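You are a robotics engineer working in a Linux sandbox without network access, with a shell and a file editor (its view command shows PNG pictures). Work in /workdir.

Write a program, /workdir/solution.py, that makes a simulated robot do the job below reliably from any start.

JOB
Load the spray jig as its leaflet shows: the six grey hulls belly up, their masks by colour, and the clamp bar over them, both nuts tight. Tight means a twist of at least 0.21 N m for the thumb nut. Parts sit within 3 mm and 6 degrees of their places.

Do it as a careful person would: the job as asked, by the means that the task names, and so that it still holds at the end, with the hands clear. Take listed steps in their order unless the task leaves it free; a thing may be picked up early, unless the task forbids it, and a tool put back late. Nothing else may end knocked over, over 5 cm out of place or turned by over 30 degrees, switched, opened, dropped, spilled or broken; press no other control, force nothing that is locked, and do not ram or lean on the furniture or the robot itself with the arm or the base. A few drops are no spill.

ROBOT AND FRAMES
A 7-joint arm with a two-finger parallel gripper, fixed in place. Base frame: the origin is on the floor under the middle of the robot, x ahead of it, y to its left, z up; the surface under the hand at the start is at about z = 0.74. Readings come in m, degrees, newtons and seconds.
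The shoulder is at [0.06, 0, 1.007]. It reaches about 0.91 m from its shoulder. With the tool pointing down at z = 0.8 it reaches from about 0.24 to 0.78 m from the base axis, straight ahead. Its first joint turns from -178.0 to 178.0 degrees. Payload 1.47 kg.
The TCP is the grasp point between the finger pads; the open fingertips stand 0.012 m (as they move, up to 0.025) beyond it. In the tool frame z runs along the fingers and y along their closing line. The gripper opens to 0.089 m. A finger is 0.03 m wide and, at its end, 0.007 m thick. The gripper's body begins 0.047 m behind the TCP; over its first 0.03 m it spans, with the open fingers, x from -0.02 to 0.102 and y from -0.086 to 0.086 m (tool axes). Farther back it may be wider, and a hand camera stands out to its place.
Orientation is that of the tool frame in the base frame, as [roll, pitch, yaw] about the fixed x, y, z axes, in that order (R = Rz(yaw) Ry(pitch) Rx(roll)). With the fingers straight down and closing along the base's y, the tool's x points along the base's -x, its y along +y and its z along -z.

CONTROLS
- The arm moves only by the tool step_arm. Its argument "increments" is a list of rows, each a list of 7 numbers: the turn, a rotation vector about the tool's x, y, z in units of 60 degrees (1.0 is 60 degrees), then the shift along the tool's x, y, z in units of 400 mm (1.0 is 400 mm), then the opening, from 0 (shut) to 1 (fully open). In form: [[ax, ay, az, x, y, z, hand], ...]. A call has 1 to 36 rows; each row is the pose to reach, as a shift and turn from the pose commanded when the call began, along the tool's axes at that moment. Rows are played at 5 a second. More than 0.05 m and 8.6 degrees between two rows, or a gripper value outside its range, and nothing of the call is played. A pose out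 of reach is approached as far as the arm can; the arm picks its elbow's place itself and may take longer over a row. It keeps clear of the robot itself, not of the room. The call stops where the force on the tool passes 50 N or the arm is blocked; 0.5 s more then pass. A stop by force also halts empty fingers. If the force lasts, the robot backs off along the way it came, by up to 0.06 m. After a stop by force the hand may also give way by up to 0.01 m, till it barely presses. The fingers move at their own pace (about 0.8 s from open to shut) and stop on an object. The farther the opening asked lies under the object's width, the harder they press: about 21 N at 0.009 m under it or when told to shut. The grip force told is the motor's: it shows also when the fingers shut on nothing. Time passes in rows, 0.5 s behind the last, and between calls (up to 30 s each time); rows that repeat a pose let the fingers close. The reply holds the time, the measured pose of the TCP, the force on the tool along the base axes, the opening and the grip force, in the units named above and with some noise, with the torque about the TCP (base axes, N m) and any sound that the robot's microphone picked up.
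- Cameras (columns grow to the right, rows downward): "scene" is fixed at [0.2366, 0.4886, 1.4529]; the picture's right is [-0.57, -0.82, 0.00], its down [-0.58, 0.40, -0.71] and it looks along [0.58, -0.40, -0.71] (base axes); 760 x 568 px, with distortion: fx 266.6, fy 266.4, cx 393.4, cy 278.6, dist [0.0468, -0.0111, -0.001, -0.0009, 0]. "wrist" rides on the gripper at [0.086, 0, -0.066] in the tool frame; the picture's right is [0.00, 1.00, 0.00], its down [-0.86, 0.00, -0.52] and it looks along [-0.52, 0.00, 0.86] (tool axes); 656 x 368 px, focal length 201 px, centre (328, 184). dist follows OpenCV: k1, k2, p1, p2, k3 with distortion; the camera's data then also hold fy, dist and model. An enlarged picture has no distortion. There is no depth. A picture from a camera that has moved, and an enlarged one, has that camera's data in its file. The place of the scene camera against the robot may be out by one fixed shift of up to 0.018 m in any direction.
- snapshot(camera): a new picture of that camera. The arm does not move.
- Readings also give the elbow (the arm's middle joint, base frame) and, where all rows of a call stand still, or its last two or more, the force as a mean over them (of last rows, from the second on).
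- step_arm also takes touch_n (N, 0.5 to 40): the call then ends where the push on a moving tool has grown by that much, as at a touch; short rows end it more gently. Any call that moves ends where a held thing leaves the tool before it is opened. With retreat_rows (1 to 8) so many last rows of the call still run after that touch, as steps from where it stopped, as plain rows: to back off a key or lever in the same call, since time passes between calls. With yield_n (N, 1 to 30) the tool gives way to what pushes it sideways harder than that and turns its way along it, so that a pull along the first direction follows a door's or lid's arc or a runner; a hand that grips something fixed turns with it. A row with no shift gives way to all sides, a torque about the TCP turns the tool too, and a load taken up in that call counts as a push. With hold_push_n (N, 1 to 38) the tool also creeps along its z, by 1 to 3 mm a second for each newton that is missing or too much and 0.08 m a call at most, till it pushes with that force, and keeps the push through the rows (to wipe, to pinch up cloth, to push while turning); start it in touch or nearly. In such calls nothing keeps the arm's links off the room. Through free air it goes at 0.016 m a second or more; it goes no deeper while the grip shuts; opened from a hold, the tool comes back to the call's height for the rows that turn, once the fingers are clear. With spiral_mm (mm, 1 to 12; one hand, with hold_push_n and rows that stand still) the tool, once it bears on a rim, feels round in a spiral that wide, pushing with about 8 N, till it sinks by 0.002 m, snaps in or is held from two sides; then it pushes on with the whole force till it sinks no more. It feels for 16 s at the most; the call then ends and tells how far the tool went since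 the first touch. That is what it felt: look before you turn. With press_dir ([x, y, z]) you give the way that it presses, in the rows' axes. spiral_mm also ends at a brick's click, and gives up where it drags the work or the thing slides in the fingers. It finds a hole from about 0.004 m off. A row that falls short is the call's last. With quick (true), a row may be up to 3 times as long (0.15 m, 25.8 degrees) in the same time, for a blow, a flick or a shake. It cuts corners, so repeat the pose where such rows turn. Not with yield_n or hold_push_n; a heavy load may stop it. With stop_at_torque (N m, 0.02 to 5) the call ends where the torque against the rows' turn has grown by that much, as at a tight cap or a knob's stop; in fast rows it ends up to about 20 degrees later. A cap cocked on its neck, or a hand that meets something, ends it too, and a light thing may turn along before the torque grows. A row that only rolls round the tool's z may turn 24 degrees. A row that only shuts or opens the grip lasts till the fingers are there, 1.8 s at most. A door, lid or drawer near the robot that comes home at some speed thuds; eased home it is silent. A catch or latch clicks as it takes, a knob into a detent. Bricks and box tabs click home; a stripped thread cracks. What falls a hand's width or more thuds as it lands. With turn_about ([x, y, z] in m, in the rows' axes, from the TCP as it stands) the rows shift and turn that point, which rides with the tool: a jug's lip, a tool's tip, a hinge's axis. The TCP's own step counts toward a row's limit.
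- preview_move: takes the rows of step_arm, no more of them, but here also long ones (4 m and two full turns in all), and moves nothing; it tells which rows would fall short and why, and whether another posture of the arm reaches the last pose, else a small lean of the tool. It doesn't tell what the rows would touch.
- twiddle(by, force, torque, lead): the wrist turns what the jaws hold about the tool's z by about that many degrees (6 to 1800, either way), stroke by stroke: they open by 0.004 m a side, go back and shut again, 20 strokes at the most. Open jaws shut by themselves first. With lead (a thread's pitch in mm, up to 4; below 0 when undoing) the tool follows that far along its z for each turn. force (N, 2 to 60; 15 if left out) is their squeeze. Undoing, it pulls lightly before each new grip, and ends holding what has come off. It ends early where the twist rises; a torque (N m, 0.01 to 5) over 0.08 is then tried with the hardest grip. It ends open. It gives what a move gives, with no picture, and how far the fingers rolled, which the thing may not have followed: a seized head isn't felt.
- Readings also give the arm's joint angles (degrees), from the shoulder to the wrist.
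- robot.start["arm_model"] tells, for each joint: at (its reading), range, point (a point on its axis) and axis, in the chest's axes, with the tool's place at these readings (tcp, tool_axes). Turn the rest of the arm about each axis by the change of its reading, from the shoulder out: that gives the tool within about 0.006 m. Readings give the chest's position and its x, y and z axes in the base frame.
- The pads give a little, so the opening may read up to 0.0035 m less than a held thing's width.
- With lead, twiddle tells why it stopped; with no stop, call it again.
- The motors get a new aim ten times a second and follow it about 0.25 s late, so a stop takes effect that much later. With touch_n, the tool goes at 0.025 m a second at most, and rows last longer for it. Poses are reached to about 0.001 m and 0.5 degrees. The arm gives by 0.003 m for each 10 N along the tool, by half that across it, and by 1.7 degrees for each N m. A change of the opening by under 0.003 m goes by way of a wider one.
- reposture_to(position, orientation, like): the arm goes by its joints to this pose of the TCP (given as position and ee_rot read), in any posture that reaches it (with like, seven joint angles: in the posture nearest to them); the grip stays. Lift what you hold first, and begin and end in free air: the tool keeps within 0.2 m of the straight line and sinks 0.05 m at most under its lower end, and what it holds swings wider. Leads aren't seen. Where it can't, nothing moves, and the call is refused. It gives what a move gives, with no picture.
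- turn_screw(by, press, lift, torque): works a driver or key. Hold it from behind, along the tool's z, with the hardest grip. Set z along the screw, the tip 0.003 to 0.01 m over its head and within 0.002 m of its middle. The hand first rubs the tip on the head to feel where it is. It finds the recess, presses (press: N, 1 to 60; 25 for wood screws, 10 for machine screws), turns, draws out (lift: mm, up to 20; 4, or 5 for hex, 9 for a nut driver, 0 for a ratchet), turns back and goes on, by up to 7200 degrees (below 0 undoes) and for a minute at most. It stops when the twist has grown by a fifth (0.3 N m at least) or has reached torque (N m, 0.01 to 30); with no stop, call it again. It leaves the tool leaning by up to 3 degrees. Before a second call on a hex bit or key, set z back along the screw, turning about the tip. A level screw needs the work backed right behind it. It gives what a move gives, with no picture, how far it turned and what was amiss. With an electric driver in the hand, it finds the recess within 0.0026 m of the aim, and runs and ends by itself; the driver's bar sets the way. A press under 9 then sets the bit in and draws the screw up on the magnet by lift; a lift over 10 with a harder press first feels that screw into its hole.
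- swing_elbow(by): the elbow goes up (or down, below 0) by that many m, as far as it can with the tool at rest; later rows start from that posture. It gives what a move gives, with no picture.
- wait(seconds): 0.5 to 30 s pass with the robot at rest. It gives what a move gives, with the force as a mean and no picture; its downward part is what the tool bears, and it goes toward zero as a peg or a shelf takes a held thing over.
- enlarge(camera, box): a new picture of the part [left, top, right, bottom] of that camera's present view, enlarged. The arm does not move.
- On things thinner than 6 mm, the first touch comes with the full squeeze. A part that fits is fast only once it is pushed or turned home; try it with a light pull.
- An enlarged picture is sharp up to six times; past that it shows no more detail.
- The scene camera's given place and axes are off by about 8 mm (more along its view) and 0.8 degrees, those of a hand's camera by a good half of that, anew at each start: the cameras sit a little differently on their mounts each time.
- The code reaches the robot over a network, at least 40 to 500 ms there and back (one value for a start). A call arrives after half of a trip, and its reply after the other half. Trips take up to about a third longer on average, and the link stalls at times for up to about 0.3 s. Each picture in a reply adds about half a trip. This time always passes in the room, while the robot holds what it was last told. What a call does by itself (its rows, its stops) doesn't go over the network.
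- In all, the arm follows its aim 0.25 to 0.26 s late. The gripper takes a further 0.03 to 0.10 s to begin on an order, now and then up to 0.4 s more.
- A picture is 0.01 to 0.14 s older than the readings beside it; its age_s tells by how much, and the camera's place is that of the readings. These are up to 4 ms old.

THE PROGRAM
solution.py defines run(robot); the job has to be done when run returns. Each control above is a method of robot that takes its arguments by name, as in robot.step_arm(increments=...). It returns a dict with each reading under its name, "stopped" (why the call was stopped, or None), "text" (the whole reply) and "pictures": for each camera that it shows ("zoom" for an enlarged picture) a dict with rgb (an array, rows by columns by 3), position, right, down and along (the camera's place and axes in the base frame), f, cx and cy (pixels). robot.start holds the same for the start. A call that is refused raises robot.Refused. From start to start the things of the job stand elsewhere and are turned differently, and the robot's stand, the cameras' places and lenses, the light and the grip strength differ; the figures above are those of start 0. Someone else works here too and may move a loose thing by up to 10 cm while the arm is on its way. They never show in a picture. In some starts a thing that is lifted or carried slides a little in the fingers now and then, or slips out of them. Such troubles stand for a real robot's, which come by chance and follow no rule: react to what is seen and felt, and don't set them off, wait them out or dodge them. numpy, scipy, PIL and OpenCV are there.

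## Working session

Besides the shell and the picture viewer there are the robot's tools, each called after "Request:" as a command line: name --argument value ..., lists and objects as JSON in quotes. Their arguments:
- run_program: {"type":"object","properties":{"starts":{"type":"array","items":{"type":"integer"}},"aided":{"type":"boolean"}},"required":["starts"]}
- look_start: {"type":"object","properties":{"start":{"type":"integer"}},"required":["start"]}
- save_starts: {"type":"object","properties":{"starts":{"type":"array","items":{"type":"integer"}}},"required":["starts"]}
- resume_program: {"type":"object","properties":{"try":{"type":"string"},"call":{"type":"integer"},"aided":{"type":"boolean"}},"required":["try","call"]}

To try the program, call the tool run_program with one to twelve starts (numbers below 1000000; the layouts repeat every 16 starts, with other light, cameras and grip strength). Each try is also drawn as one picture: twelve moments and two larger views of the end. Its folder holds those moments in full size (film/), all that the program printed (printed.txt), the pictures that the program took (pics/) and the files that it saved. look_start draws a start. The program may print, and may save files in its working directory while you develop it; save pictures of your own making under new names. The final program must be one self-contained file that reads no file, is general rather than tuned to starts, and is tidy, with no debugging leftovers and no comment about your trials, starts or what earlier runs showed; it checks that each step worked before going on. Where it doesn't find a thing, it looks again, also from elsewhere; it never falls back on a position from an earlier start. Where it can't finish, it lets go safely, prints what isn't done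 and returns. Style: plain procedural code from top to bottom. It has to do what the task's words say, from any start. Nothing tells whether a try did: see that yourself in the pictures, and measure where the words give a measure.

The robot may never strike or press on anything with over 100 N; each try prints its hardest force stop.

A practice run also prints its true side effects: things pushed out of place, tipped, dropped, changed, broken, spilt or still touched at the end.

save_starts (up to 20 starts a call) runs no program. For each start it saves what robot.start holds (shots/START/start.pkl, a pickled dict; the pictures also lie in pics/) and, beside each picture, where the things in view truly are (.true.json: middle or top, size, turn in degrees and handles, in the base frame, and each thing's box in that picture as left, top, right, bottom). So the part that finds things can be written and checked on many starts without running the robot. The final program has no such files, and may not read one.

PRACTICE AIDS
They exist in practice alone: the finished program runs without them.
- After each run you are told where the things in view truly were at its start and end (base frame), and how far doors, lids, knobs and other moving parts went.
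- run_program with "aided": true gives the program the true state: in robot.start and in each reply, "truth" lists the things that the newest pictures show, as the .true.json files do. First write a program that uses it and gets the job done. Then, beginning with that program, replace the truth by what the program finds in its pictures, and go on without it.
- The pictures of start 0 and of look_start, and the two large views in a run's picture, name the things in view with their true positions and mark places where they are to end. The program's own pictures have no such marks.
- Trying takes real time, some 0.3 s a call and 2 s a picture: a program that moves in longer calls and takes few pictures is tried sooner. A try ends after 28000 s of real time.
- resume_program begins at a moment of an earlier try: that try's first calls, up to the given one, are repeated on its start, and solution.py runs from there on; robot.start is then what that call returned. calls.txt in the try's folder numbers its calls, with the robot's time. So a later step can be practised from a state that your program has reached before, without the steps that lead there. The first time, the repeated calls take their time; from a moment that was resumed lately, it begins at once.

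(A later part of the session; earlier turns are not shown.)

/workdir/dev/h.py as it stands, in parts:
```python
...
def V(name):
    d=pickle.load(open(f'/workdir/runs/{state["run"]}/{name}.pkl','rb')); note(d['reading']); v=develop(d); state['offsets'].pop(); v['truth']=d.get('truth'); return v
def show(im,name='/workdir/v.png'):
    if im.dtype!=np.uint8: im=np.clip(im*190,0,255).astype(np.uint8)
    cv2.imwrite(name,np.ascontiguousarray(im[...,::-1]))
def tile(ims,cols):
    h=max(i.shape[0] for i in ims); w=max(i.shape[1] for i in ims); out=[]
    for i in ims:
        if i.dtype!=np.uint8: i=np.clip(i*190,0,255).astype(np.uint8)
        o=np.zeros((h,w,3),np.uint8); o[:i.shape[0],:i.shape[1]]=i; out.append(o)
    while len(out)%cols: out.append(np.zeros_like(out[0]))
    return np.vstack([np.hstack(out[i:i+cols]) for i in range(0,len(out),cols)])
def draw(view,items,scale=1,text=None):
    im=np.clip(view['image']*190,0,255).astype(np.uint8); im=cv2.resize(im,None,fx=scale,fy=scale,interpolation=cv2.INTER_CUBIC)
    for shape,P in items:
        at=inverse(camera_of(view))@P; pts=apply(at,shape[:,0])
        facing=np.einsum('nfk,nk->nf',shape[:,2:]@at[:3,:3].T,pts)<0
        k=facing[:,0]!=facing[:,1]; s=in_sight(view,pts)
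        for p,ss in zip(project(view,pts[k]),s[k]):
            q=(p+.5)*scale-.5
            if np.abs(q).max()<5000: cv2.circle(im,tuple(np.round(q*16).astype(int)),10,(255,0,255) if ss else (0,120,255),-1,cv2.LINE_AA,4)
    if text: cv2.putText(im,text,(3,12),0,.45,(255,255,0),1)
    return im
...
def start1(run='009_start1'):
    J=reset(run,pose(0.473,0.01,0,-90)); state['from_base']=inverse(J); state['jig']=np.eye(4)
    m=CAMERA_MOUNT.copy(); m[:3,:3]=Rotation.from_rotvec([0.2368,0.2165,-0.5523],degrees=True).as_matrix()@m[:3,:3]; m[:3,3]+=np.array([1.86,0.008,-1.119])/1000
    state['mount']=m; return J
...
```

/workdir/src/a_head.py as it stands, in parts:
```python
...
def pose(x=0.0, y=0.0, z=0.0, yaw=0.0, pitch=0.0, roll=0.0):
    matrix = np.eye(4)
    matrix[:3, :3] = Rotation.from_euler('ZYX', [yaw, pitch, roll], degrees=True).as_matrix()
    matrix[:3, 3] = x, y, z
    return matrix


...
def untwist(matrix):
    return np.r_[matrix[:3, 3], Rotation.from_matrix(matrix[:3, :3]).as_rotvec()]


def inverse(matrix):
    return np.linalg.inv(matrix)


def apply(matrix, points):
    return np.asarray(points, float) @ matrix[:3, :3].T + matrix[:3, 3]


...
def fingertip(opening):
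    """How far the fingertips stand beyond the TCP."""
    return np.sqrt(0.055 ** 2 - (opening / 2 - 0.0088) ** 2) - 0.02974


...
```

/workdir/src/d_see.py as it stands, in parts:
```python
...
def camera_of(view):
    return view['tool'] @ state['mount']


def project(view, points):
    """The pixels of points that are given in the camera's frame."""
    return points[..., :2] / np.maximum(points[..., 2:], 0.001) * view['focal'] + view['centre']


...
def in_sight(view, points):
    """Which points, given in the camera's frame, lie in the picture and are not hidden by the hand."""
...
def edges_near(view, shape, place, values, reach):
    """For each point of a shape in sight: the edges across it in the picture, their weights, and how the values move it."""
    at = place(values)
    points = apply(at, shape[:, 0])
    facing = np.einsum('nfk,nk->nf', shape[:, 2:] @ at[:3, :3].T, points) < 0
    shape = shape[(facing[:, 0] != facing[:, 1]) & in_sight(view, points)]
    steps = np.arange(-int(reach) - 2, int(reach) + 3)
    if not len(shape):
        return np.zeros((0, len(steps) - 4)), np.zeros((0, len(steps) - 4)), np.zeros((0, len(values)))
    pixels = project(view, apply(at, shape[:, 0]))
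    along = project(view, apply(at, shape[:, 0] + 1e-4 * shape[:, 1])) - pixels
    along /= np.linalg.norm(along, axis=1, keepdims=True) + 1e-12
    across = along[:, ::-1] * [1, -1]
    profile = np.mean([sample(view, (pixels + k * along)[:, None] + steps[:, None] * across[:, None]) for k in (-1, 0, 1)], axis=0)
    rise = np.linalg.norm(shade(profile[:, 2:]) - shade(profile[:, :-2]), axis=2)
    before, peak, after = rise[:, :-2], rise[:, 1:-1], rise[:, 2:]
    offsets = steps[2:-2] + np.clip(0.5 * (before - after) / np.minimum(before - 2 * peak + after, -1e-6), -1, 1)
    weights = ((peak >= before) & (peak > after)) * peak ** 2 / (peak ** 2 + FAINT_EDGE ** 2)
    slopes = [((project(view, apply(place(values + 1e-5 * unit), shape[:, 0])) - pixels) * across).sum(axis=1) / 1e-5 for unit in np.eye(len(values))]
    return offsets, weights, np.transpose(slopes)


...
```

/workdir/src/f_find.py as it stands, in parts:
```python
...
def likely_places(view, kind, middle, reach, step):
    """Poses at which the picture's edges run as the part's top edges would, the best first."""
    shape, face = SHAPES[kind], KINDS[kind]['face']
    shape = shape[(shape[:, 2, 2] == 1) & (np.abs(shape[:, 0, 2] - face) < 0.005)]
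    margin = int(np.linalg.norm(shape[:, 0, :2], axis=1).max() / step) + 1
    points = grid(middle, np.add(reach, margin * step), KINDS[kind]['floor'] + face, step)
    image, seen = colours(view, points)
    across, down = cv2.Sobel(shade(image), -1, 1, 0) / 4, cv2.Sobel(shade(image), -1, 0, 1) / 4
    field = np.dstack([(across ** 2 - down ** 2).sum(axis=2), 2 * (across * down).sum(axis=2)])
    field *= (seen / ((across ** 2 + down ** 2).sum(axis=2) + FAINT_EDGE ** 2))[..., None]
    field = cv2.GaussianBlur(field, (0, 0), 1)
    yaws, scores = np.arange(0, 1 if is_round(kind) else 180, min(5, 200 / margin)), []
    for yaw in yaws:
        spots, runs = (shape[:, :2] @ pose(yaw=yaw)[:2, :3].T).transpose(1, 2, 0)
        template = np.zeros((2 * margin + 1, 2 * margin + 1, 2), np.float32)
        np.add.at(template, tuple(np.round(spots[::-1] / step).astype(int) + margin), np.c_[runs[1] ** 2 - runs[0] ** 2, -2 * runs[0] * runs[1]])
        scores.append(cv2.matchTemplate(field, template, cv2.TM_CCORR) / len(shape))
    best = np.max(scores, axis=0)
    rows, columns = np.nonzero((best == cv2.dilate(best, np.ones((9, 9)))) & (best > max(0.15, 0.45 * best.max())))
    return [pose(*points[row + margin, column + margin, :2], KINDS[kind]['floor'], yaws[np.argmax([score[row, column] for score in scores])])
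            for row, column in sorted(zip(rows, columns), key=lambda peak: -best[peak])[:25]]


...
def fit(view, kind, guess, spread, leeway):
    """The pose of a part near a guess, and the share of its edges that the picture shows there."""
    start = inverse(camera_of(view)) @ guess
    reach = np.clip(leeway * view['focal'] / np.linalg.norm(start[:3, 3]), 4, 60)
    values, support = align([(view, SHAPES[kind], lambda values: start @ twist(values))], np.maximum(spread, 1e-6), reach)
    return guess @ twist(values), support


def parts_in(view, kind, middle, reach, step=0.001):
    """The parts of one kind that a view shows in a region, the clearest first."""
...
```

View /workdir/v.png

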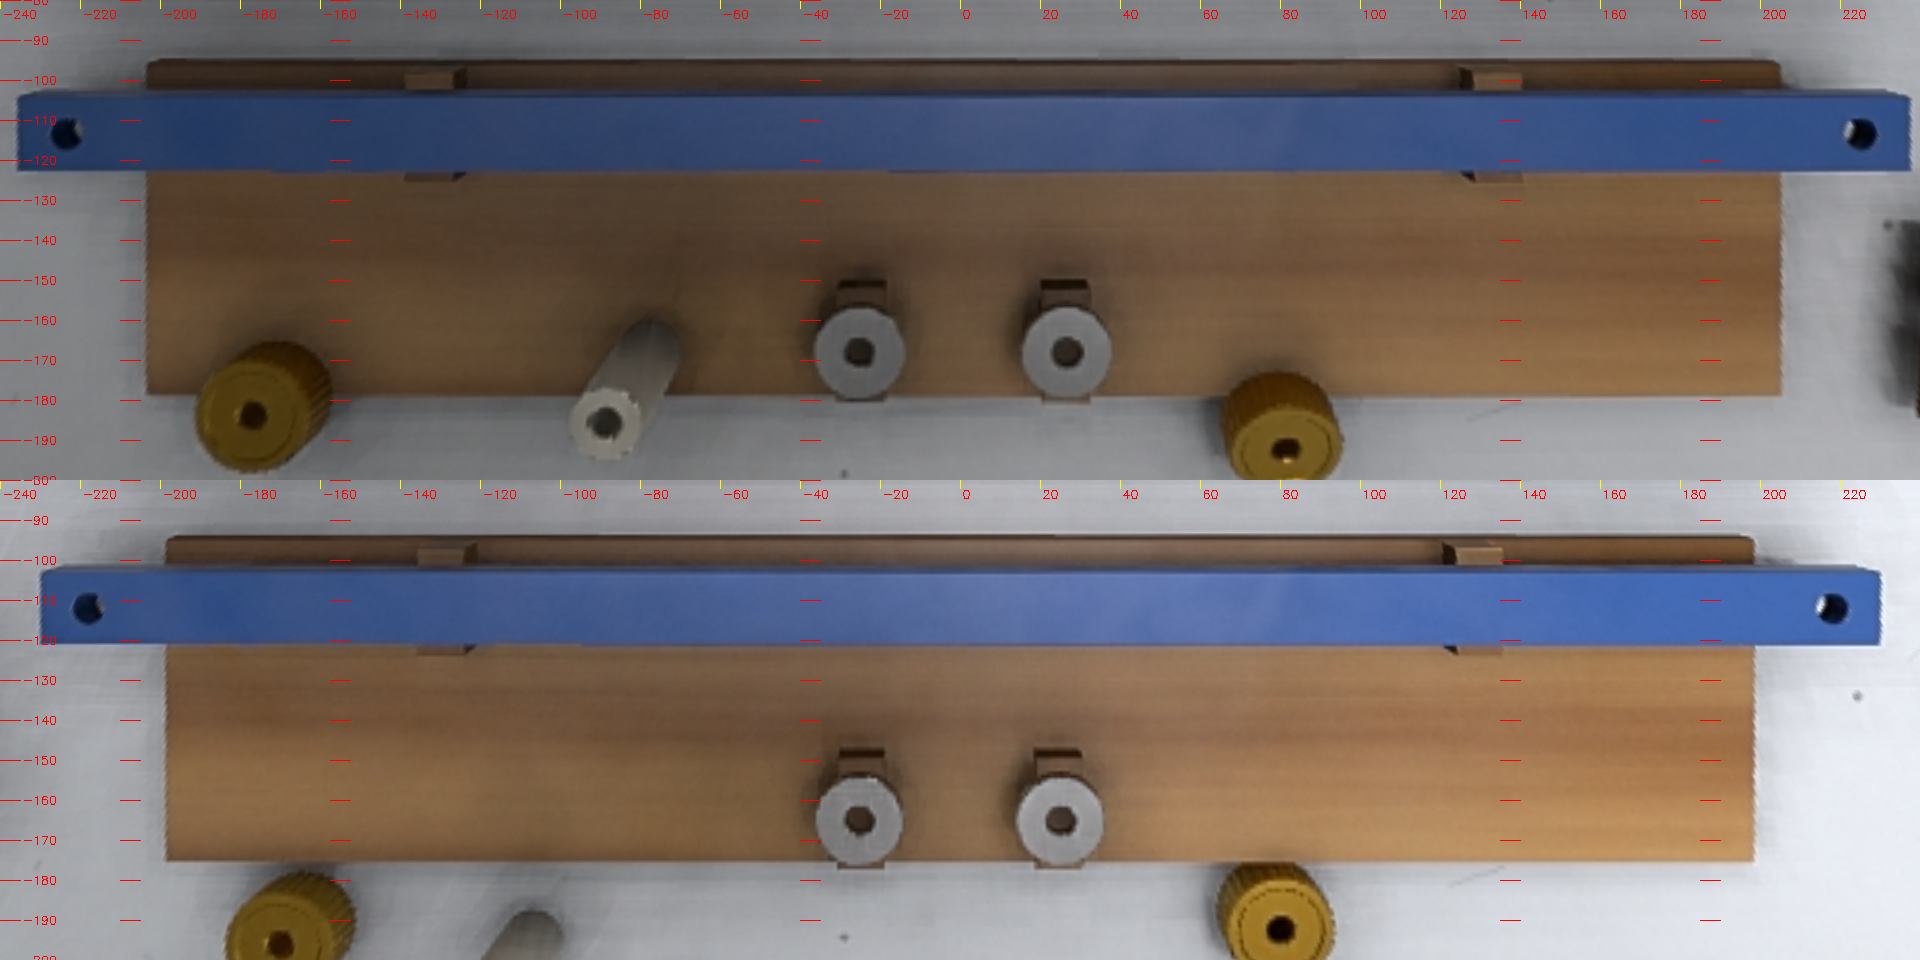

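```bash
cd /workdir; cat > src/c_shapes.py <<'E'
# ---------------------------------------------------------------- shapes
# A shape is an array of points on edges: place, direction, and the normals of the two faces that meet there.
# Shapes are written in millimetres, with the origin in the middle of the part's underside.

UP, NONE = np.array([0.0, 0.0, 1.0]), np.zeros(3)


def edge(start, end, face=UP, other=NONE, spacing=2.0):
    start, end = np.array(start, float), np.array(end, float)
    length = np.linalg.norm(end - start)
    count = max(1, round(length / spacing))
    return np.array([[(start + (end - start) * (k + 0.5) / count) / 1000, (end - start) / length, face, other] for k in range(count)])


def outline(corners, z, face, rim, spacing=2.0):
    """A level polygon, given anticlockwise. A rim is also seen from the side, a hole only from its face."""
    sides = zip(corners, np.roll(corners, -1, axis=0))
    return np.vstack([edge([*a, z], [*b, z], face, rim * np.cross([*(b - a), 0], UP) / np.linalg.norm(b - a), spacing) for a, b in sides])


def rectangle(length, width, z, spacing=2.0):
    return outline(np.array([[1, -1], [1, 1], [-1, 1], [-1, -1]]) * [length / 2, width / 2], z, UP, True, spacing)


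def ring(radius, z, x=0.0, face=UP, rim=False):
    angles = np.linspace(0, 2 * np.pi, 40, endpoint=False)
    return outline(np.c_[x + radius * np.cos(angles), radius * np.sin(angles)], z, face, rim)


def tube(radius, bore, height, bevel):
    """A cylinder with a bore: the rims of both ends, and lines down its side of which two show as its outline."""
    def outward(angle):
        return np.array([np.cos(np.radians(angle)), np.sin(np.radians(angle)), 0])
    ends = [ring(size, z, face=face, rim=size > bore) for z, face in ((0, -UP), (height, UP)) for size in (bore, radius - bevel)]
    return np.vstack(ends + [edge(radius * outward(angle) + UP, radius * outward(angle) + (height - 1) * UP, outward(angle - 5), outward(angle + 5))
                             for angle in range(0, 360, 10)])


def hull_shape():
    """Belly up, with the sloping plate towards +x: two screw holes, the belly's ends, the tracks and the fenders."""
    edges = [ring(2.4, 14.2, x) for x in (-42.5, 26)] + [edge((x, -13, 14.2), (x, 13, 14.2)) for x in (-45, 41.5)]
    for side in (-1, 1):
        for y in (14.6 * side, 20.1 * side):
            track = [(-47, y, 11.5), (-33, y, 18), (34, y, 18), (46, y, 11.5)]
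            edges += [edge(start, end, spacing=4) for start, end in zip(track, track[1:])]
        edges.append(edge((-48, 20.5 * side, 3), (48, 20.5 * side, 3), np.array([0, side, 0]), spacing=4))
    return np.vstack(edges)


def placed(shape, at):
    return shape @ at[:3, :3].T + [at[:3, 3], NONE, NONE, NONE]


def showing(shape, eye):
    """Which edges can be seen from a point: creases with a face turned to it, and the outline of a round side."""
    first, second = np.einsum('nfk,nk->fn', shape[:, 2:], eye - shape[:, 0]) > 0
    return np.where((shape[:, 2] * shape[:, 3]).sum(axis=1) > 0.9, first != second, first | second)


def hand_boxes(opening):
    """The hand as boxes in the tool's frame, each given by two corners: fingers first, then body and camera."""
    half, tip = opening / 2, fingertip(opening)
    finger = [[(-0.015, half, tip - 0.018), (0.015, half + 0.007, tip)],
              [(-0.015, half, tip - 0.034), (0.015, half + 0.014, tip - 0.018)],
              [(-0.018, half, tip - 0.060), (0.018, half + 0.026, tip - 0.034)]]
    links = 0.048 + 0.43 * opening
    body = [[(-0.020, -links, -0.075), (0.020, links, -0.047)], [(-0.028, -0.052, -0.09), (0.028, 0.052, -0.05)],
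            [(-0.056, -0.018, -0.125), (0, 0.018, -0.085)], [(-0.047, -0.047, -0.3), (0.047, 0.047, -0.09)],
            [(0, -0.015, -0.1), (0.107, 0.015, -0.058)]]
    return np.sort(np.vstack([finger, np.array(finger) * [1, -1, 1], body]), axis=1)


FALLEN = pose(x=-0.0185, z=0.008, pitch=90)
SHAPES = {
    'label': rectangle(37.2, 18.6, 0, spacing=1),
    'board': rectangle(408, 84, 6, spacing=4),
    'hull': hull_shape(),
    'mask': np.vstack([rectangle(130, 46.5, 10), ring(2.5, 10, -59), ring(2.5, 10, 59), rectangle(17.5, 15.5, 28)]),
    'sleeve': tube(8, 4, 37, 0.1),
    'fallen sleeve': placed(tube(8, 4, 37, 0.1), FALLEN),
    'bar': np.vstack([rectangle(448, 18, 8, spacing=4), ring(4, 8, -212), ring(4, 8, 212)]),
    'washer': tube(11, 4.2, 4, 0.1),
    'nut': np.vstack([tube(13.9, 3.8, 12, 0.7), ring(10.7, 12)]),
}


E
python3 - <<'E'
s=open('src/d_see.py').read()
s=s.replace("""    points = apply(at, shape[:, 0])
    facing = np.einsum('nfk,nk->nf', shape[:, 2:] @ at[:3, :3].T, points) < 0
    shape = shape[(facing[:, 0] != facing[:, 1]) & in_sight(view, points)]
""","""    shape = shape[showing(shape, inverse(at)[:3, 3]) & in_sight(view, apply(at, shape[:, 0]))]
""")
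open('src/d_see.py','w').write(s)
s=open('dev/h.py').read()
s=s.replace("""        facing=np.einsum('nfk,nk->nf',shape[:,2:]@at[:3,:3].T,pts)<0
        k=facing[:,0]!=facing[:,1];""","""        k=showing(shape,inverse(at)[:3,3]);""")
s+='''
def residuals(view,shape,P,reach=6):
    """per point signed offsets in mm (outward positive for anticlockwise rims)"""
    at=inverse(camera_of(view))@P
    k=showing(shape,inverse(at)[:3,3])&in_sight(view,apply(at,shape[:,0]))
    o,w,_=edges_near(view,shape,lambda v:at,np.zeros(1),reach)
    i=np.argmax(w*np.exp(-.5*(o/reach*1.5)**2),1); r=np.arange(len(i))
    return np.nonzero(k)[0],o[r,i]*apply(at,shape[k,0])[:,2]/view['focal']*1000,w[r,i]
'''
open('dev/h.py','w').write(s)
E
cat > /tmp/t3.py <<'E'
exec(open('/workdir/dev/h.py').read())
ims=[]
J=start1()
for kind,z in (('sleeve',.740),('washer',.753),('nut',.740)):
  for n in (0,1):
    v=V(f'{kind}{n}_hover'); F=parts_in(v,kind,v['tool'][:2,3],(.03,.03)); p=F[0]
    P,su=fit(v,kind,p['pose'],[.003,.003,.005,.2,.2,0],.0015)
    print(kind,n,p['pose'][:3,3]*1000,round(p['support'],2),'free',P[:3,3]*1000,np.degrees(untwist(P)[3:5]),round(su,2))
    c=project(v,apply(inverse(camera_of(v))@P,[0,0,KINDS[kind]['size'][2]/2]))*2; x,y=np.clip(c-[220,250],0,[1312-440,736-500]).astype(int)
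    if n==0: ims.append(draw(v,[(SHAPES[kind],P)],2)[y:y+500,x:x+440])
show(tile(ims,3))
E
python3 /tmp/t3.py
```

```text
sleeve 0 [  35.4  -206.69  739.4 ] 0.65 free [  35.38 -206.87  738.95] [0.28 0.05] 0.65
sleeve 1 [ 154.88 -133.9   745.06] 0.65 free [ 154.84 -133.98  744.53] [0.54 0.11] 0.67
washer 0 [ -23.02 -160.88  751.51] 0.55 free [ -22.99 -160.03  752.58] [ 2.15 -0.29] 0.63
washer 1 [  27.15 -160.58  751.16] 0.56 free [  27.18 -159.76  752.14] [ 2.24 -0.37] 0.62
nut 0 [ -85.17 -197.1   741.15] 0.45 free [ -85.33 -197.48  740.82] [-0.85  1.06] 0.47
nut 1 [  83.12 -156.02  746.29] 0.47 free [  82.9  -156.18  746.22] [-0.65  1.3 ] 0.5
```

View /workdir/v.png

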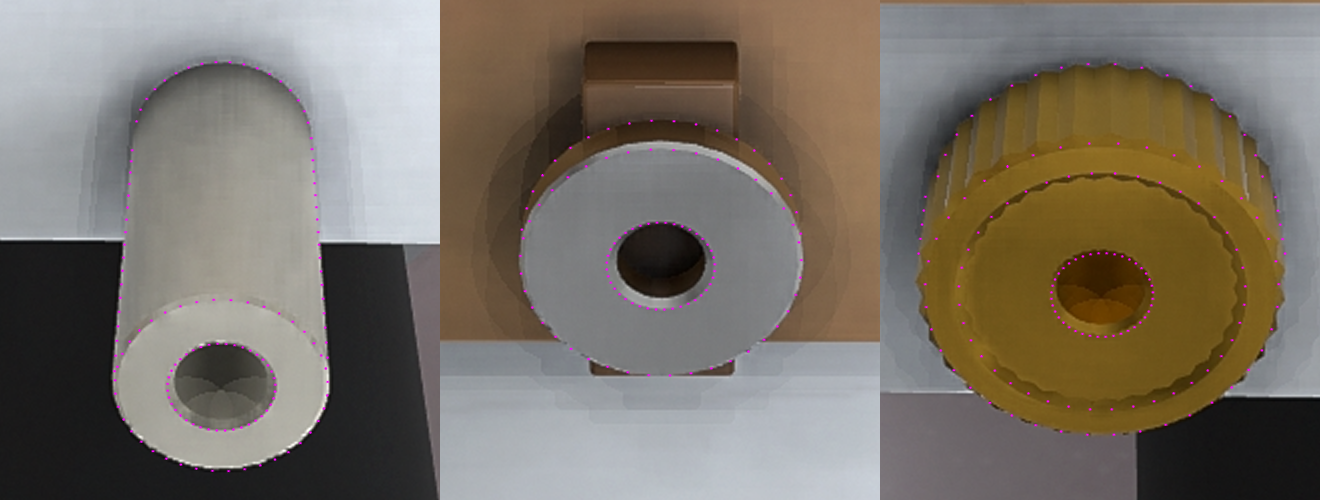

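```bash
cd /workdir; python3 - <<'E'
s=open('src/c_shapes.py').read()
i=s.index('def outline'); j=s.index('def hull_shape')
s=s[:i]+'''def rectangle(length, width, z, spacing=2.0):
    corners = np.array([[1, -1], [1, 1], [-1, 1], [-1, -1]]) * [length / 2, width / 2]
    return np.vstack([edge([*start, z], [*end, z], spacing=spacing) for start, end in zip(corners, np.roll(corners, -1, axis=0))])


def outward(angle, slope=0.0):
    return pose(yaw=angle, pitch=-slope)[:3, 0]


def ring(radius, z, x=0.0, slopes=(90, 90)):
    """A level circle. The slopes are those of its faces' normals: 0 outward, 90 up, 180 inward."""
    return np.array([[(radius * outward(angle) + [x, 0, z]) / 1000, outward(angle + 90), *(outward(angle, slope) for slope in slopes)]
                     for angle in range(0, 360, 9)])


def tube(radius, height, bevel, bore, lead):
    """A bevelled cylinder with a chamfered bore, with lines down its side of which two show as its outline."""
    edges = []
    for z, side in ((0, -1), (height, 1)):
        edges += [ring(radius, z - side * bevel, slopes=(0, 45 * side)), ring(radius - bevel, z, slopes=(45 * side, 90 * side)),
                  ring(bore + lead, z, slopes=(90 * side, 90 * side)), ring(bore, z - side * lead, slopes=(135 * side, 135 * side))]
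    return np.vstack(edges + [edge(radius * outward(angle) + UP, radius * outward(angle) + (height - 1) * UP, outward(angle - 5), outward(angle + 5), 1.5)
                              for angle in range(0, 360, 10)])


'''+s[j:]
s=s.replace("np.where((shape[:, 2] * shape[:, 3]).sum(axis=1) > 0.9, first != second, first | second)","np.where(np.isclose((shape[:, 2] * shape[:, 3]).sum(axis=1), np.cos(np.radians(10))), first != second, first | second)")
s=s.replace("tube(8, 4, 37, 0.1)","tube(8, 37, 0.3, 3.4, 0.6)").replace("tube(11, 4.2, 4, 0.1)","tube(11, 4, 0.5, 3.5, 0.6)").replace("tube(13.9, 3.8, 12, 0.7)","tube(13.8, 12, 0.8, 3.1, 0.7)")
open('src/c_shapes.py','w').write(s)
s=open('src/f_find.py').read()
s=s.replace("shape = shape[(shape[:, 2, 2] == 1) & (np.abs(shape[:, 0, 2] - face) < 0.005)]","shape = shape[showing(shape, UP + [0, 1e-3, 0]) & (np.abs(shape[:, 0, 2] - face) < 0.005)]")
open('src/f_find.py','w').write(s)
E
cat > /tmp/t3.py <<'E'
exec(open('/workdir/dev/h.py').read())
from scipy.optimize import minimize
data={}
for run in ('009_start1','010_start1'):
    J=start1(run)
    for kind,zs in (('sleeve',(.740,.746)),('washer',(.753,.753)),('nut',(.740,.746))):
        for n in (0,1):
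            v=V(f'{kind}{n}_hover'); F=parts_in(v,kind,v['tool'][:2,3],(.03,.03)); p=F[0]
            P,su=fit(v,kind,p['pose'],[.003,.003,.005,.2,.2,0],.0015)
            print(kind,n,p['pose'][:3,3]*1000,round(p['support'],2),'free',P[:3,3]*1000,np.degrees(untwist(P)[3:5]),round(su,2))
            data.setdefault(kind,[]).append((v,pose(*p['pose'][:2,3],zs[n])))
for kind,D in data.items():
    sh=SHAPES[kind]; acc={}
    for v,P in D:
        P,_=fit(v,kind,P,[.003,.003,0,0,0,0],.0015)
        idx,off,w=residuals(v,sh,P,4)
        eye=(inverse(P)@camera_of(v))[:3,3]; eye=eye[:2]/np.linalg.norm(eye[:2])
        for i,o,ww in zip(idx,off,w):
            p=sh[i,0]; r=np.hypot(*p[:2]); c=p[:2]@eye/r
            key=(round(r*1000,1),round(p[2]*1000,1) if abs(sh[i,1,2])<.5 else -1,'near' if c>.5 else 'far' if c<-.5 else 'side')
            acc.setdefault(key,[]).append((o*(1 if abs(sh[i,1,2])<.5 else np.sign(np.cross(p[:2],eye))),ww))
    print(kind)
    for k in sorted(acc): a=np.array(acc[k]); print('  ',[float(x) for x in k[:2]],k[2],len(a),'off %.2f w %.2f'%(np.average(a[:,0],weights=a[:,1]+1e-6),a[:,1].mean()),end=';')
    print()
E
python3 /tmp/t3.py 2>&1 | grep -v Warn
```

```text
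  acc.setdefault(key,[]).append((o*(1 if abs(sh[i,1,2])<.5 else np.sign(np.cross(p[:2],eye))),ww))
sleeve 0 [  35.39 -206.41  739.74] 0.69 free [  35.41 -206.45  739.85] [-0.21 -0.03] 0.69
sleeve 1 [ 154.86 -133.58  745.41] 0.67 free [ 154.87 -133.57  745.46] [-0.05  0.  ] 0.67
washer 0 [ -22.99 -159.89  752.91] 0.68 free [ -22.99 -160.13  752.59] [-0.47  0.04] 0.68
washer 1 [  27.18 -159.43  752.79] 0.7 free [  27.16 -159.53  752.65] [-0.14  0.19] 0.7
nut 0 [ -85.23 -196.84  741.53] 0.46 free [ -85.19 -197.84  740.46] [-1.13  0.01] 0.45
nut 1 [  83.07 -155.94  746.53] 0.45 free [  83.08 -156.61  745.85] [-1.25  0.1 ] 0.47
sleeve 0 [  35.08 -206.53  739.46] 0.67 free [  35.08 -206.54  739.59] [-0.2 -0. ] 0.68
sleeve 1 [ 154.57 -133.8   745.24] 0.67 free [ 154.58 -133.78  745.24] [ 0.04 -0.01] 0.67
washer 0 [ -23.06 -159.98  752.94] 0.67 free [ -23.06 -160.05  752.86] [-0.28  0.05] 0.67
washer 1 [  26.91 -159.36  752.67] 0.68 free [  26.91 -159.44  752.57] [-0.23 -0.05] 0.69
nut 0 [ -85.49 -197.09  741.16] 0.42 free [ -85.47 -198.15  740.04] [-1.34  0.05] 0.43
nut 1 [  82.99 -155.89  746.38] 0.45 free [  83.   -156.57  745.69] [-1.23  0.2 ] 0.46
sleeve
   [3.4, 36.4] far 52 off -0.01 w 0.57;   [3.4, 36.4] near 52 off -0.09 w 0.98;   [3.4, 36.4] side 56 off -0.03 w 0.82;   [4.0, 37.0] far 52 off 0.01 w 0.93;   [4.0, 37.0] near 52 off 0.12 w 0.97;   [4.0, 37.0] side 56 off 0.09 w 0.87;   [7.7, 37.0] far 52 off 0.04 w 0.94;   [7.7, 37.0] near 52 off 0.09 w 0.64;   [7.7, 37.0] side 56 off -0.10 w 0.88;   [8.0, -1.0] side 184 off 0.02 w 0.81;   [8.0, 0.3] near 52 off 0.15 w 0.80;   [8.0, 0.3] side 24 off 0.02 w 0.69;   [8.0, 36.7] far 52 off 0.12 w 0.94;   [8.0, 36.7] near 52 off 0.29 w 0.57;   [8.0, 36.7] side 56 off 0.00 w 0.90;
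washer
   [3.5, 3.4] far 52 off 0.11 w 0.99;   [3.5, 3.4] near 52 off -0.03 w 0.98;   [3.5, 3.4] side 56 off 0.09 w 0.99;   [4.1, 4.0] far 52 off 0.05 w 0.73;   [4.1, 4.0] near 52 off 0.18 w 0.97;   [4.1, 4.0] side 56 off 0.07 w 0.58;   [10.5, 4.0] far 52 off -0.13 w 0.83;   [10.5, 4.0] near 52 off -0.12 w 0.79;   [10.5, 4.0] side 56 off -0.29 w 0.84;   [11.0, -1.0] side 8 off -0.10 w 0.95;   [11.0, 0.5] near 52 off -0.01 w 0.70;   [11.0, 0.5] side 24 off 0.25 w 0.78;   [11.0, 3.5] far 52 off 0.02 w 0.83;   [11.0, 3.5] near 52 off 0.04 w 0.96;   [11.0, 3.5] side 56 off 0.04 w 0.95;
nut
   [3.1, 11.3] far 52 off 0.00 w 0.86;   [3.1, 11.3] near 52 off -0.57 w 0.93;   [3.1, 11.3] side 56 off -0.22 w 0.79;   [3.8, 12.0] far 52 off 0.18 w 0.65;   [3.8, 12.0] near 52 off -0.30 w 0.94;   [3.8, 12.0] side 56 off 0.16 w 0.77;   [10.7, 12.0] far 52 off -0.22 w 0.64;   [10.7, 12.0] near 52 off -0.10 w 0.91;   [10.7, 12.0] side 56 off -0.09 w 0.61;   [13.0, 12.0] far 52 off -0.17 w 0.95;   [13.0, 12.0] near 52 off -0.10 w 0.50;   [13.0, 12.0] side 56 off -0.19 w 0.76;   [13.8, -1.0] side 56 off 0.02 w 0.74;   [13.8, 0.8] near 52 off 0.15 w 0.87;   [13.8, 0.8] side 19 off 0.16 w 0.82;   [13.8, 11.2] far 52 off 0.03 w 0.95;   [13.8, 11.2] near 52 off 0.10 w 0.68;   [13.8, 11.2] side 56 off 0.13 w 0.78;
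```

```bash
cd /workdir; cat > /tmp/t4.py <<'E'
exec(open('/workdir/dev/h.py').read())
from scipy.optimize import minimize
D=[];H=[]
for run in ('009_start1','010_start1'):
    J=start1(run)
    for n,z in ((0,.740),(1,.746)):
        v=V(f'nut{n}_hover'); p=parts_in(v,'nut',v['tool'][:2,3],(.03,.03))[0]; D.append((v,pose(*p['pose'][:2,3],z)))
        v=V(f'nut{n}_above'); H.append((v,v['tool']@pose(0,0,0.025+.003,roll=180)))
def mk(q):
    R,h,b,bore,lead,gr,gz=q
    return np.vstack([tube(R,h,b,bore,lead),ring(gr,gz)])
def cost(q,pr=False):
    SHAPES['nut']=mk(q); c=0
    for v,P in D:
        Q,s=fit(v,'nut',P,[.003,.003,0,0,0,0],.0008); c-=s
        if pr: Q2,s2=fit(v,'nut',Q,[.003,.003,.005,.2,.2,0],.0008); print(Q[:3,3]*1000,round(s,2),Q2[:3,3]*1000,np.degrees(untwist(Q2)[3:5]))
    for i,(v,P) in enumerate(H):
        Q,s=fit(v,'nut',P,[.003,.003,.002,0,0,0],.002); c-=s; H[i]=(v,Q)
        if pr: Q2,s2=fit(v,'nut',Q,[.003,.003,.005,.2,.2,0],.0008);print((inverse(v['tool'])@Q)[:3,3]*1000,round(s,2),(inverse(v['tool'])@Q2)[:3,3]*1000,np.degrees(untwist(Q2)[3:5]))
    return c
q=np.array([13.8,12,.8,3.1,.7,10.7,12]); cost(q); print(cost(q,True))
o=minimize(cost,q,method='Nelder-Mead',options=dict(maxfev=200,initial_simplex=np.vstack([q,q-.3*np.eye(7)]))); print(o.x,cost(o.x,True))
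E
time python3 /tmp/t4.py
```

```text
[ -85.17 -198.    740.  ] 0.41 [ -85.19 -198.02  740.26] [-1.33  0.04]
[  83.09 -156.32  746.  ] 0.44 [  83.08 -156.69  745.75] [-1.29  0.17]
[ -85.45 -197.97  740.  ] 0.39 [ -85.49 -198.28  739.89] [-1.46  0.16]
[  83.01 -156.17  746.  ] 0.44 [  83.   -156.59  745.68] [-1.27  0.15]
[ 2.36  0.   26.97] 0.43 [ 1.1   0.06 28.  ] [-1.4   0.49]
[ 1.25  0.03 27.43] 0.4 [ 0.06 -0.   28.42] [-1.49  2.12]
[ 1.36  0.02 29.14] 0.4 [-0.12  0.03 30.35] [2.18 1.75]
[ 1.42  0.03 28.68] 0.38 [-0.3   0.04 29.83] [4.93 0.41]
-3.2785949217609773
[ -85.24 -198.14  740.  ] 0.54 [ -85.2  -198.04  740.15] [-0.01 -0.3 ]
[  83.05 -156.46  746.  ] 0.56 [  83.09 -156.45  745.98] [ 0.11 -0.28]
[ -85.51 -198.1   740.  ] 0.54 [ -85.46 -198.06  740.04] [ 0.05 -0.34]
[  82.97 -156.3   746.  ] 0.55 [  83.02 -156.42  745.8 ] [ 0.1  -0.31]
[ 1.29  0.02 27.8 ] 0.6 [ 1.27  0.04 27.82] [-0.02 -0.17]
[ 0.71  0.02 27.83] 0.59 [ 0.67  0.01 27.87] [0.07 0.03]
[ 0.42  0.02 29.84] 0.58 [ 0.36  0.04 29.88] [-0.1   0.27]
[ 0.29  0.06 29.33] 0.56 [ 0.    0.03 29.54] [ 0.62 -0.13]
[13.71 11.81  0.56  3.32  0.99 10.96 11.88] -4.504336942058513
real	0m14.263s
user	0m14.274s
sys	0m0.122s
```

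```bash
cd /workdir; sed -i 's/tube(13.8, 12, 0.8, 3.1, 0.7), ring(10.7, 12)/tube(13.7, 11.8, 0.56, 3.3, 1.0), ring(10.95, 11.9)/' src/c_shapes.py; cat > /tmp/t4.py <<'E'
exec(open('/workdir/dev/h.py').read())
from scipy.optimize import minimize
kind=sys.argv[1]; zs,dz,q={'sleeve':((.740,.746),.025+.022,[8,37,.3,3.4,.6]),'washer':((.753,.753),.025-.0005,[11,4,.5,3.5,.6])}[kind]
D=[];H=[]
for run in ('009_start1','010_start1'):
    J=start1(run)
    for n,z in enumerate(zs):
        v=V(f'{kind}{n}_hover'); p=parts_in(v,kind,v['tool'][:2,3],(.03,.03))[0]; D.append((v,pose(*p['pose'][:2,3],z)))
        v=V(f'{kind}{n}_above'); H.append((v,v['tool']@pose(0,0,dz,roll=180)))
def cost(q,pr=False):
    SHAPES[kind]=tube(*q); c=0
    for v,P in D:
        Q,s=fit(v,kind,P,[.003,.003,0,0,0,0],.0008); c-=s
        if pr: Q2,s2=fit(v,kind,Q,[.003,.003,.005,.2,.2,0],.0008); print(Q[:3,3]*1000,round(s,2),Q2[:3,3]*1000,np.degrees(untwist(Q2)[3:5]))
    for i,(v,P) in enumerate(H):
        Q,s=fit(v,kind,P,[.003,.003,.002,0,0,0],.002); c-=s; H[i]=(v,Q)
        if pr: Q2,s2=fit(v,kind,Q,[.003,.003,.005,.2,.2,0],.0008);print((inverse(v['tool'])@Q)[:3,3]*1000,round(s,2),(inverse(v['tool'])@Q2)[:3,3]*1000,np.degrees(untwist(Q2)[3:5]))
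    return c
q=np.array(q,float); cost(q); print(cost(q))
o=minimize(cost,q,method='Nelder-Mead',options=dict(maxfev=120,initial_simplex=np.vstack([q,q-.15*np.eye(5)]))); print(o.x,cost(o.x,True))
E
python3 /tmp/t4.py sleeve;  python3 /tmp/t4.py washer
```

```text
-4.489902389253535
[  35.39 -206.34  740.  ] 0.71 [  35.43 -206.2   740.31] [-0.14 -0.07]
[ 154.85 -133.28  746.  ] 0.7 [ 154.86 -133.29  745.97] [ 0.01 -0.02]
[  35.08 -206.25  740.  ] 0.69 [  35.09 -206.25  740.1 ] [-0.15 -0.02]
[ 154.56 -133.38  746.  ] 0.7 [ 154.59 -133.51  745.77] [ 0.06 -0.05]
[ 0.98  0.04 46.61] 0.65 [ 0.99 -0.01 46.82] [1.17 0.26]
[-0.34  0.04 45.59] 0.28 [ 0.43 -0.14 45.99] [ 0.56 -1.95]
[-0.27  0.04 45.6 ] 0.28 [ 0.38 -0.13 45.55] [1.6  0.45]
[ 1.06  0.04 47.86] 0.66 [ 1.05  0.03 47.96] [-0.01 -0.17]
[ 8.   36.84  0.39  3.44  0.58] -4.671233673342747
-5.605713373025982
[ -22.99 -159.8   753.  ] 0.72 [ -22.99 -159.79  753.04] [-0.12 -0.03]
[  27.17 -159.27  753.  ] 0.75 [  27.16 -159.28  752.98] [-0.04  0.11]
[ -23.07 -159.92  753.  ] 0.72 [ -23.06 -159.76  753.25] [0.01 0.03]
[  26.9  -159.12  753.  ] 0.72 [  26.9  -159.07  753.07] [0.07 0.02]
[ 0.71  0.04 25.53] 0.85 [ 0.54  0.04 25.68] [-0.23  0.18]
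[ 0.28  0.07 25.87] 0.75 [ 0.17  0.12 25.97] [-1.    0.23]
[ 0.59  0.04 26.01] 0.82 [ 0.42  0.05 26.17] [-0.44 -0.33]
[ 0.64  0.05 24.33] 0.73 [ 0.52  0.11 24.44] [-1.08  0.23]
[10.95  4.01  0.39  3.46  0.59] -6.0688725666907795
```

```bash
cd /workdir; sed -i 's/tube(8, 37, 0.3, 3.4, 0.6)/tube(8, 36.9, 0.4, 3.45, 0.6)/g; s/tube(11, 4, 0.5, 3.5, 0.6)/tube(10.95, 4, 0.4, 3.45, 0.6)/' src/c_shapes.py; cat > /tmp/t4.py <<'E'
exec(open('/workdir/dev/h.py').read())
ims=[]
for run,n in (('009_start1',1),('010_start1',0)):
    J=start1(run); v=V(f'sleeve{n}_above')
    for dx,dz in ((0,.047),(.001,.047),(0,.046),(.001,.049),(-.001,.047),(0.002,.045)):
        Q,s=fit(v,'sleeve',v['tool']@pose(dx,0,dz,roll=180),[.003,.003,.002,0,0,0],.002); print((inverse(v['tool'])@Q)[:3,3]*1000,round(s,2))
    ims.append(draw(v,[(SHAPES['sleeve'],Q)],2)[:600,400:900])
show(tile(ims,2))
E
python3 /tmp/t4.py
```

```text
[ 0.55 -0.05 46.14] 0.24
[ 0.79  0.03 48.84] 0.64
[-0.39  0.04 45.67] 0.28
[ 0.68  0.03 48.95] 0.64
[-0.79  0.05 46.02] 0.28
[ 5.04 -0.47 42.53] 0.25
[-0.53  0.04 45.88] 0.28
[ 1.47  0.02 48.32] 0.63
[-0.26  0.04 45.62] 0.28
[ 1.35  0.02 48.43] 0.63
[-0.67  0.06 46.  ] 0.28
[ 0.23  0.04 45.2 ] 0.28
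```

View /workdir/v.png

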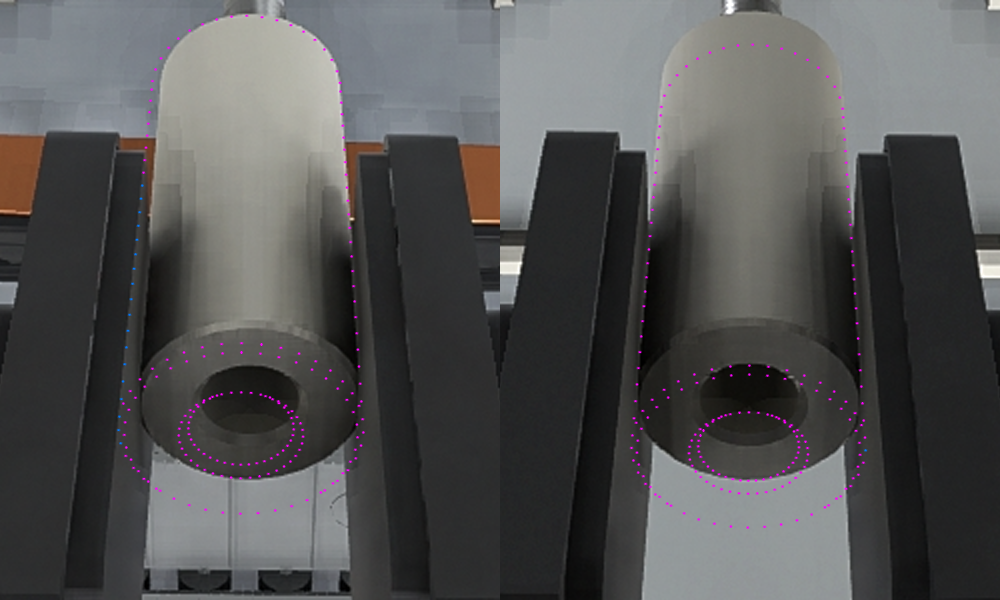

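```bash
cd /workdir; cat dev/e2.py | cut -c1-260; grep -h -i "nut" runs/010_start1/log.txt | cut -c1-200 | head -40
```

```text
def J(x, y): return to_jig([x, y, 0])[:2]
def log(*a): open('log.txt', 'a').write(' '.join(map(str, a)) + '\n')
def carry(robot, p, R, z=0.86):
    move(robot, [*S['aim'][0][:2], z], S['aim'][1])
    if S['p'][1] > 0: move(robot, [S['p'][0], -0.02, z], S['aim'][1])
    if p[1] > 0.01: move(robot, [p[0], -0.02, z], R)
    move(robot, [p[0], p[1], z], R)
def things(r, name):
    return sorted([(*J(*t['centre'][:2]), wrap(t['yaw'] - S['heading']), t['centre'][2], t['tilt']) for t in r['truth'] if name in t['name']], key=lambda t: t[1])
def pick(robot, name, xy, yaw, ztip, w, wopen, times=2.5, kind=None):
    R = attitude(yaw); z = ztip + tip(w)
    carry(robot, xy, R)
    settle(robot, [*xy, z + 0.04], R, wopen); say(name + ' hover')
    r = zoom(robot, name + '_hover', [*xy, ztip + 0.01], times)
    move(robot, [*xy, z], R, touch_n=4); say('down')
    grip(robot, 0); say('grip')
    move(robot, [*xy, z + 0.02], R, step=0.01, still=1)
def place(robot, name, xy, yaw, zabove, zend, w, wopen, times=2.5, push=5, let=True):
    R = attitude(yaw)
    carry(robot, xy, R)
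    settle(robot, [*xy, zabove + tip(w)], R); say(name + ' above')
    zoom(robot, name + '_above', S['p'] + [0, 0, -0.015] + R[:, 0] * (0.012 if times < 3 else 0), times)
    move(robot, [*xy, zend + tip(w) - 0.003], R, step=0.004, touch_n=push); say('down')
    log('   gap %.1f' % ((S['p'][2] - zend - tip(w)) * 1000))
    if not let: return
    grip(robot, wopen)
    move(robot, S['p'] + [0, 0, 0.04], R, still=1)
    zoom(robot, name + '_placed', [*xy, zend + 0.01], times)
def spin(robot, deg, rows, **kw):
    p, R = S['aim']
    r = note(robot.step_arm(increments=[[0, 0, deg / 60 * (k + 1) / rows, 0, 0, 0, S['hand']] for k in range(rows)], **kw))
    S['aim'] = S['p'], attitude(yaw_of(S['R']))
    return r
def nuts(robot):
    move(robot, [-0.1, -0.12, 0.95], attitude(150))
    for i, (x, y, z) in enumerate([(0.266,-0.025,0.74),(0.339,-0.1433,0.746)]):
        pick(robot, 'sleeve%d' % i, J(x, y), 90, z + 0.022, 0.016, 0.034, 5)
        move(robot, S['p'] + [0, 0, 0.08], S['aim'][1])
        X = (-0.212, 0.212)[i]
        move(robot, [X, 0, 0.88], attitude((180, 0)[i]))
        place(robot, 'sleeve%d' % i, (X, 0), (180, 0)[i], 0.815 + 0.022, 0.752 + 0.022, 0.016, 0.03, 4)
    a, b = J(0.3639, 0.2201), J(0.3702, -0.203)
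    pick(robot, 'bar', (a + b) / 2, np.degrees(np.arctan2(*(b - a)[::-1])), 0.7505, 0.018, 0.032, 2)
    move(robot, [0, -0.1, 0.86], attitude(0)); move(robot, [0, 0, 0.86], attitude(0), still=1)
    zoom(robot, 'bar_far', [-0.2, 0, 0.83], 6); scene_zoom(robot, 'bar_s', [0.2, 0, 0.82])
    place(robot, 'bar', (0, 0), 0, 0.816 - 0.0035, 0.789 - 0.0035, 0.018, 0.028, 2)
    for i, (x, y) in enumerate([(0.3128,0.033),(0.3135,-0.0168)]):
        pick(robot, 'washer%d' % i, J(x, y), 90, 0.7525, 0.022, 0.034, 5)
        place(robot, 'washer%d' % i, ((-0.212, 0.212)[i], 0), (180, 0)[i], 0.816, 0.7965, 0.022, 0.03, 5)
    for i, (x, y, z) in enumerate([(0.275,0.095,0.74),(0.3163,-0.0723,0.746)]):
        pick(robot, 'nut%d' % i, J(x, y), 90, z + 0.003, 0.028, 0.042, 5)
        X = (-0.212, 0.212)[i]; b = bearing(np.array([X, 0, 0]))
        carry(robot, (X, 0), attitude(b))
        place(robot, 'nut%d' % i, (X, 0), b + 132, 0.818, 0.804, 0.028, 0.04, 5, let=False)
        for k in range(16):
            r = spin(robot, 264, 11, hold_push_n=3, stop_at_torque=0.08); say('turn%d' % k)
            if k == 0 or r['stopped']: log(r['text'].replace('\n', '; ')[:700])
            if r['stopped']: break
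            z = S['p'][2]
            grip(robot, 0.036)
            spin(robot, -264, 11)
            move(robot, [X, 0, z + 0.0005], attitude(b + 132))
            if k % 4 == 0: zoom(robot, 'nut%d_k%d' % (i, k), [X, 0, 0.812], 5)
            grip(robot, 0.024)
        if i == 0:
            r = note(robot.twiddle(by=120, force=15, torque=0.3, lead=1.0)); say('twiddle'); log(r['text'].replace('\n', '; '))
        else:
            grip(robot, 0.036); move(robot, [X, 0, S['p'][2]], attitude(b + 30)); grip(robot, 0)
            for k in range(10):
                r = spin(robot, 6, 3, stop_at_torque=0.3); say('slow')
                if abs(r['torque'][2]) > 0.3 or r['stopped']: log(r['text'].replace('\n', '; ')); break
            grip(robot, 0.04)
        S['aim'] = S['p'], S['R']; S['hand'] = 0.45
        zoom(robot, 'nut%d_end' % i, [X, 0, 0.812], 5)
        move(robot, S['p'] + [0, 0, 0.05], S['R'])
    move(robot, [0, -0.05, 1.0], attitude(90, 20))
    zoom(robot, 'end', [0, 0, 0.8], 1)
    c = robot.start['pictures']['scene']; p = np.array([0.27, -0.17, 0.95]); d = to_jig(c['position']) - p
    a = np.degrees(np.arctan2(d[1], d[0]))
    for k, (yaw, w) in enumerate(((a + 90, 0.03), (a + 180, 0.0), (a + 180, 0.03), (a + 180, 0.055), (a + 180, 0.088))):
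        move(robot, p, attitude(yaw), w, still=2); scene_zoom(robot, 'hand%d' % k, p + [0, 0, 0.1], 2.5)
def far(robot, mode):
    N = [-0.16, -0.096, -0.032, 0.032, 0.096, 0.16]
    move(robot, [-0.1, -0.15, 1.05], attitude(150 if mode else 200))
    move(robot, [-0.33, -0.08, 0.98], attitude(90, 35), still=1)
    H = things(zoom(robot, 'left', S['p'], 1), 'hull'); log(np.array(H))
    for i in range(6):
        x, y, a = H[i][:3]
        if y > 0.11:
            R = attitude(105, 45) if mode != 1 else turn(10) @ Rot.from_euler('x', 40, degrees=True).as_matrix() @ attitude(180)
            low = R[:, 2] * tip(0) + (-R[:, 0] * 0.013 if mode != 1 else -np.sign(R[2, 1]) * R[:, 1] * 0.006)
            p = np.array([x, y, 0.7542]) - low
            move(robot, [*S['aim'][0][:2], 0.86], S['aim'][1]); move(robot, [x, -0.05, 0.86], R, 0)
            settle(robot, p + [0, 0, 0.03], R); say('draghover')
            T = things(zoom(robot, 'drag%d_a' % i, [x, y, 0.755], 1), 'hull'); log(np.array(T))
            move(robot, p - [0, 0, 0.006], R, touch_n=3); say('touch'); log('  dz', (S['p'] - p)[2] * 1000)
            zoom(robot, 'drag%d_b' % i, [x, y, 0.755], 2); scene_zoom(robot, 'drag%d_s' % i, [x, y, 0.77])
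            q = np.array([-0.34, 0.0, 0]) - [x, y, 0] + S['p']
            if mode == 2:
                move(robot, S['p'] + [0, 0, 0.001], R); move(robot, q + [0, 0, 0.001], R, step=0.012, still=1)
            else:
                move(robot, q, R, step=0.012, hold_push_n=4, press_dir=[float(v) for v in R.T @ [0, 0, -1]])
                S['aim'] = S['p'], R
            say('dragged')
            move(robot, S['p'] + [0, 0, 0.06], R, still=1)
            T = things(zoom(robot, 'drag%d_c' % i, [x, y, 0.755], 1), 'hull'); log(np.array(T))
            T = [t for t in T if t[0] < -0.24]
            x, y, a = T[0][:3]
            if y > 0.11: continue
        yaw = a if abs(a) > 90 else a + 180
        pick(robot, 'hull%d' % i, (x, y), yaw, 0.7445, 0.041, 0.054)
        place(robot, 'hull%d' % i, (N[i], 0), 90 if abs(a) > 90 else -90, 0.7565 + 0.012, 0.7565, 0.041, 0.05)
        if i == 2:
            log(S['r']['joint angles'], S['r']['elbow'], S['r']['t'])
            move(robot, [-0.3, -0.1, 0.86], attitude(160), still=1)
            log(S['r']['joint angles'], S['r']['elbow'], S['r']['t'])
            r = note(robot.swing_elbow(by=0.1)); log(r['joint angles'], r['elbow'], r['t'], r['stopped'], S['p'])
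    move(robot, [*S['aim'][0][:2], 0.9], S['aim'][1])
    move(robot, [0.33, -0.08, 0.98], attitude(90, 35), still=1)
    Ms = things(zoom(robot, 'right', S['p'], 1), 'mask'); log(np.array(Ms))
    for i in (0, 1):
        x, y, a = Ms[-1 - i][:3]
        yaw = 90 + (a + 90) % 180 - 90; th = (45, 35)[i]
        R = attitude(yaw, th)
        p = np.array([x, y, 0.7525]) - R[:, 2] * tip(0.018) + R[:, 0] * 0.015 - turn(yaw)[:, 0] * (0.002, 0.004)[i]
        move(robot, [x, -0.05, 0.88], R, 0.034)
        settle(robot, p + [0, 0, 0.04], R); say('fetchhover')
        zoom(robot, 'fetch%d_a' % i, [x, y, 0.755], 2)
        move(robot, p, R, touch_n=4); say('down'); grip(robot, 0); say('grip')
        scene_zoom(robot, 'fetch%d_s' % i, [x, y, 0.77])
        move(robot, p + [0, 0, 0.05], R, step=0.015, still=1); zoom(robot, 'fetch%d_b' % i, S['p'], 2)
        move(robot, [x, -0.05, 0.88], R)
        p = p - [x, y, 0]; Q = turn(90 - yaw + 90); p = Q @ p + [N[2 + i], 0, 0.021]; R = Q @ R
        move(robot, [p[0], -0.02, 0.88], R)
        settle(robot, p + [0, 0, 0.012], R); say('above'); zoom(robot, 'fetch%d_c' % i, S['p'], 2)
        move(robot, p - [0, 0, 0.003], R, step=0.004, touch_n=5); say('down'); log('  gap', (S['p'] - p)[2] * 1000)
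        grip(robot, 0.03); move(robot, p + [0, 0, 0.06], R, still=1); zoom(robot, 'fetch%d_d' % i, S['p'], 2)
        move(robot, [p[0], -0.05, 0.88], R)
def run(robot):
    j = [t for t in robot.start['truth'] if t['name'] == 'spray jig'][0]
    begin(robot, [*j['centre'][:2], 0], j['yaw'])
    sh = to_jig(SHOULDER)
    if j['yaw'] == -90: nuts(robot)
    else: far(robot, 0 if sh[0] < -0.03 else 1 if sh[1] < -0.5 else 2)
nut0 hover t138 p[ -85.2 -197.6  808. ] F[-1.3 -0.2  0.5] T[-0.03 -0.02 -0.01] w42.1 f0 q7 32 e[-0.2   0.4  -0.01 -0.1  -0.1   0.2 ] 
nut0 above t153 p[-211.7    0.3  843.5] F[ 0.2 -0.4 -0.9] T[-0.04  0.   -0.04] w27.6 f21 q7 -133 e[ 0.3   0.3   0.49  0.03  0.09 -0.06] 
nut1 hover t253 p[  82.1 -156.5  814.5] F[0.6 0.2 0.3] T[ 0.01  0.   -0.01] w42.3 f0 q7 -8 e[-0.2   0.2   0.49  0.1  -0.2   0.1 ] 
nut1 above t270 p[212.4   0.1 842.9] F[0.6 0.1 0.2] T[0.02 0.   0.05] w28.1 f21 q7 -134 e[ 0.4   0.1  -0.11 -0.   -0.   -0.04] 
```

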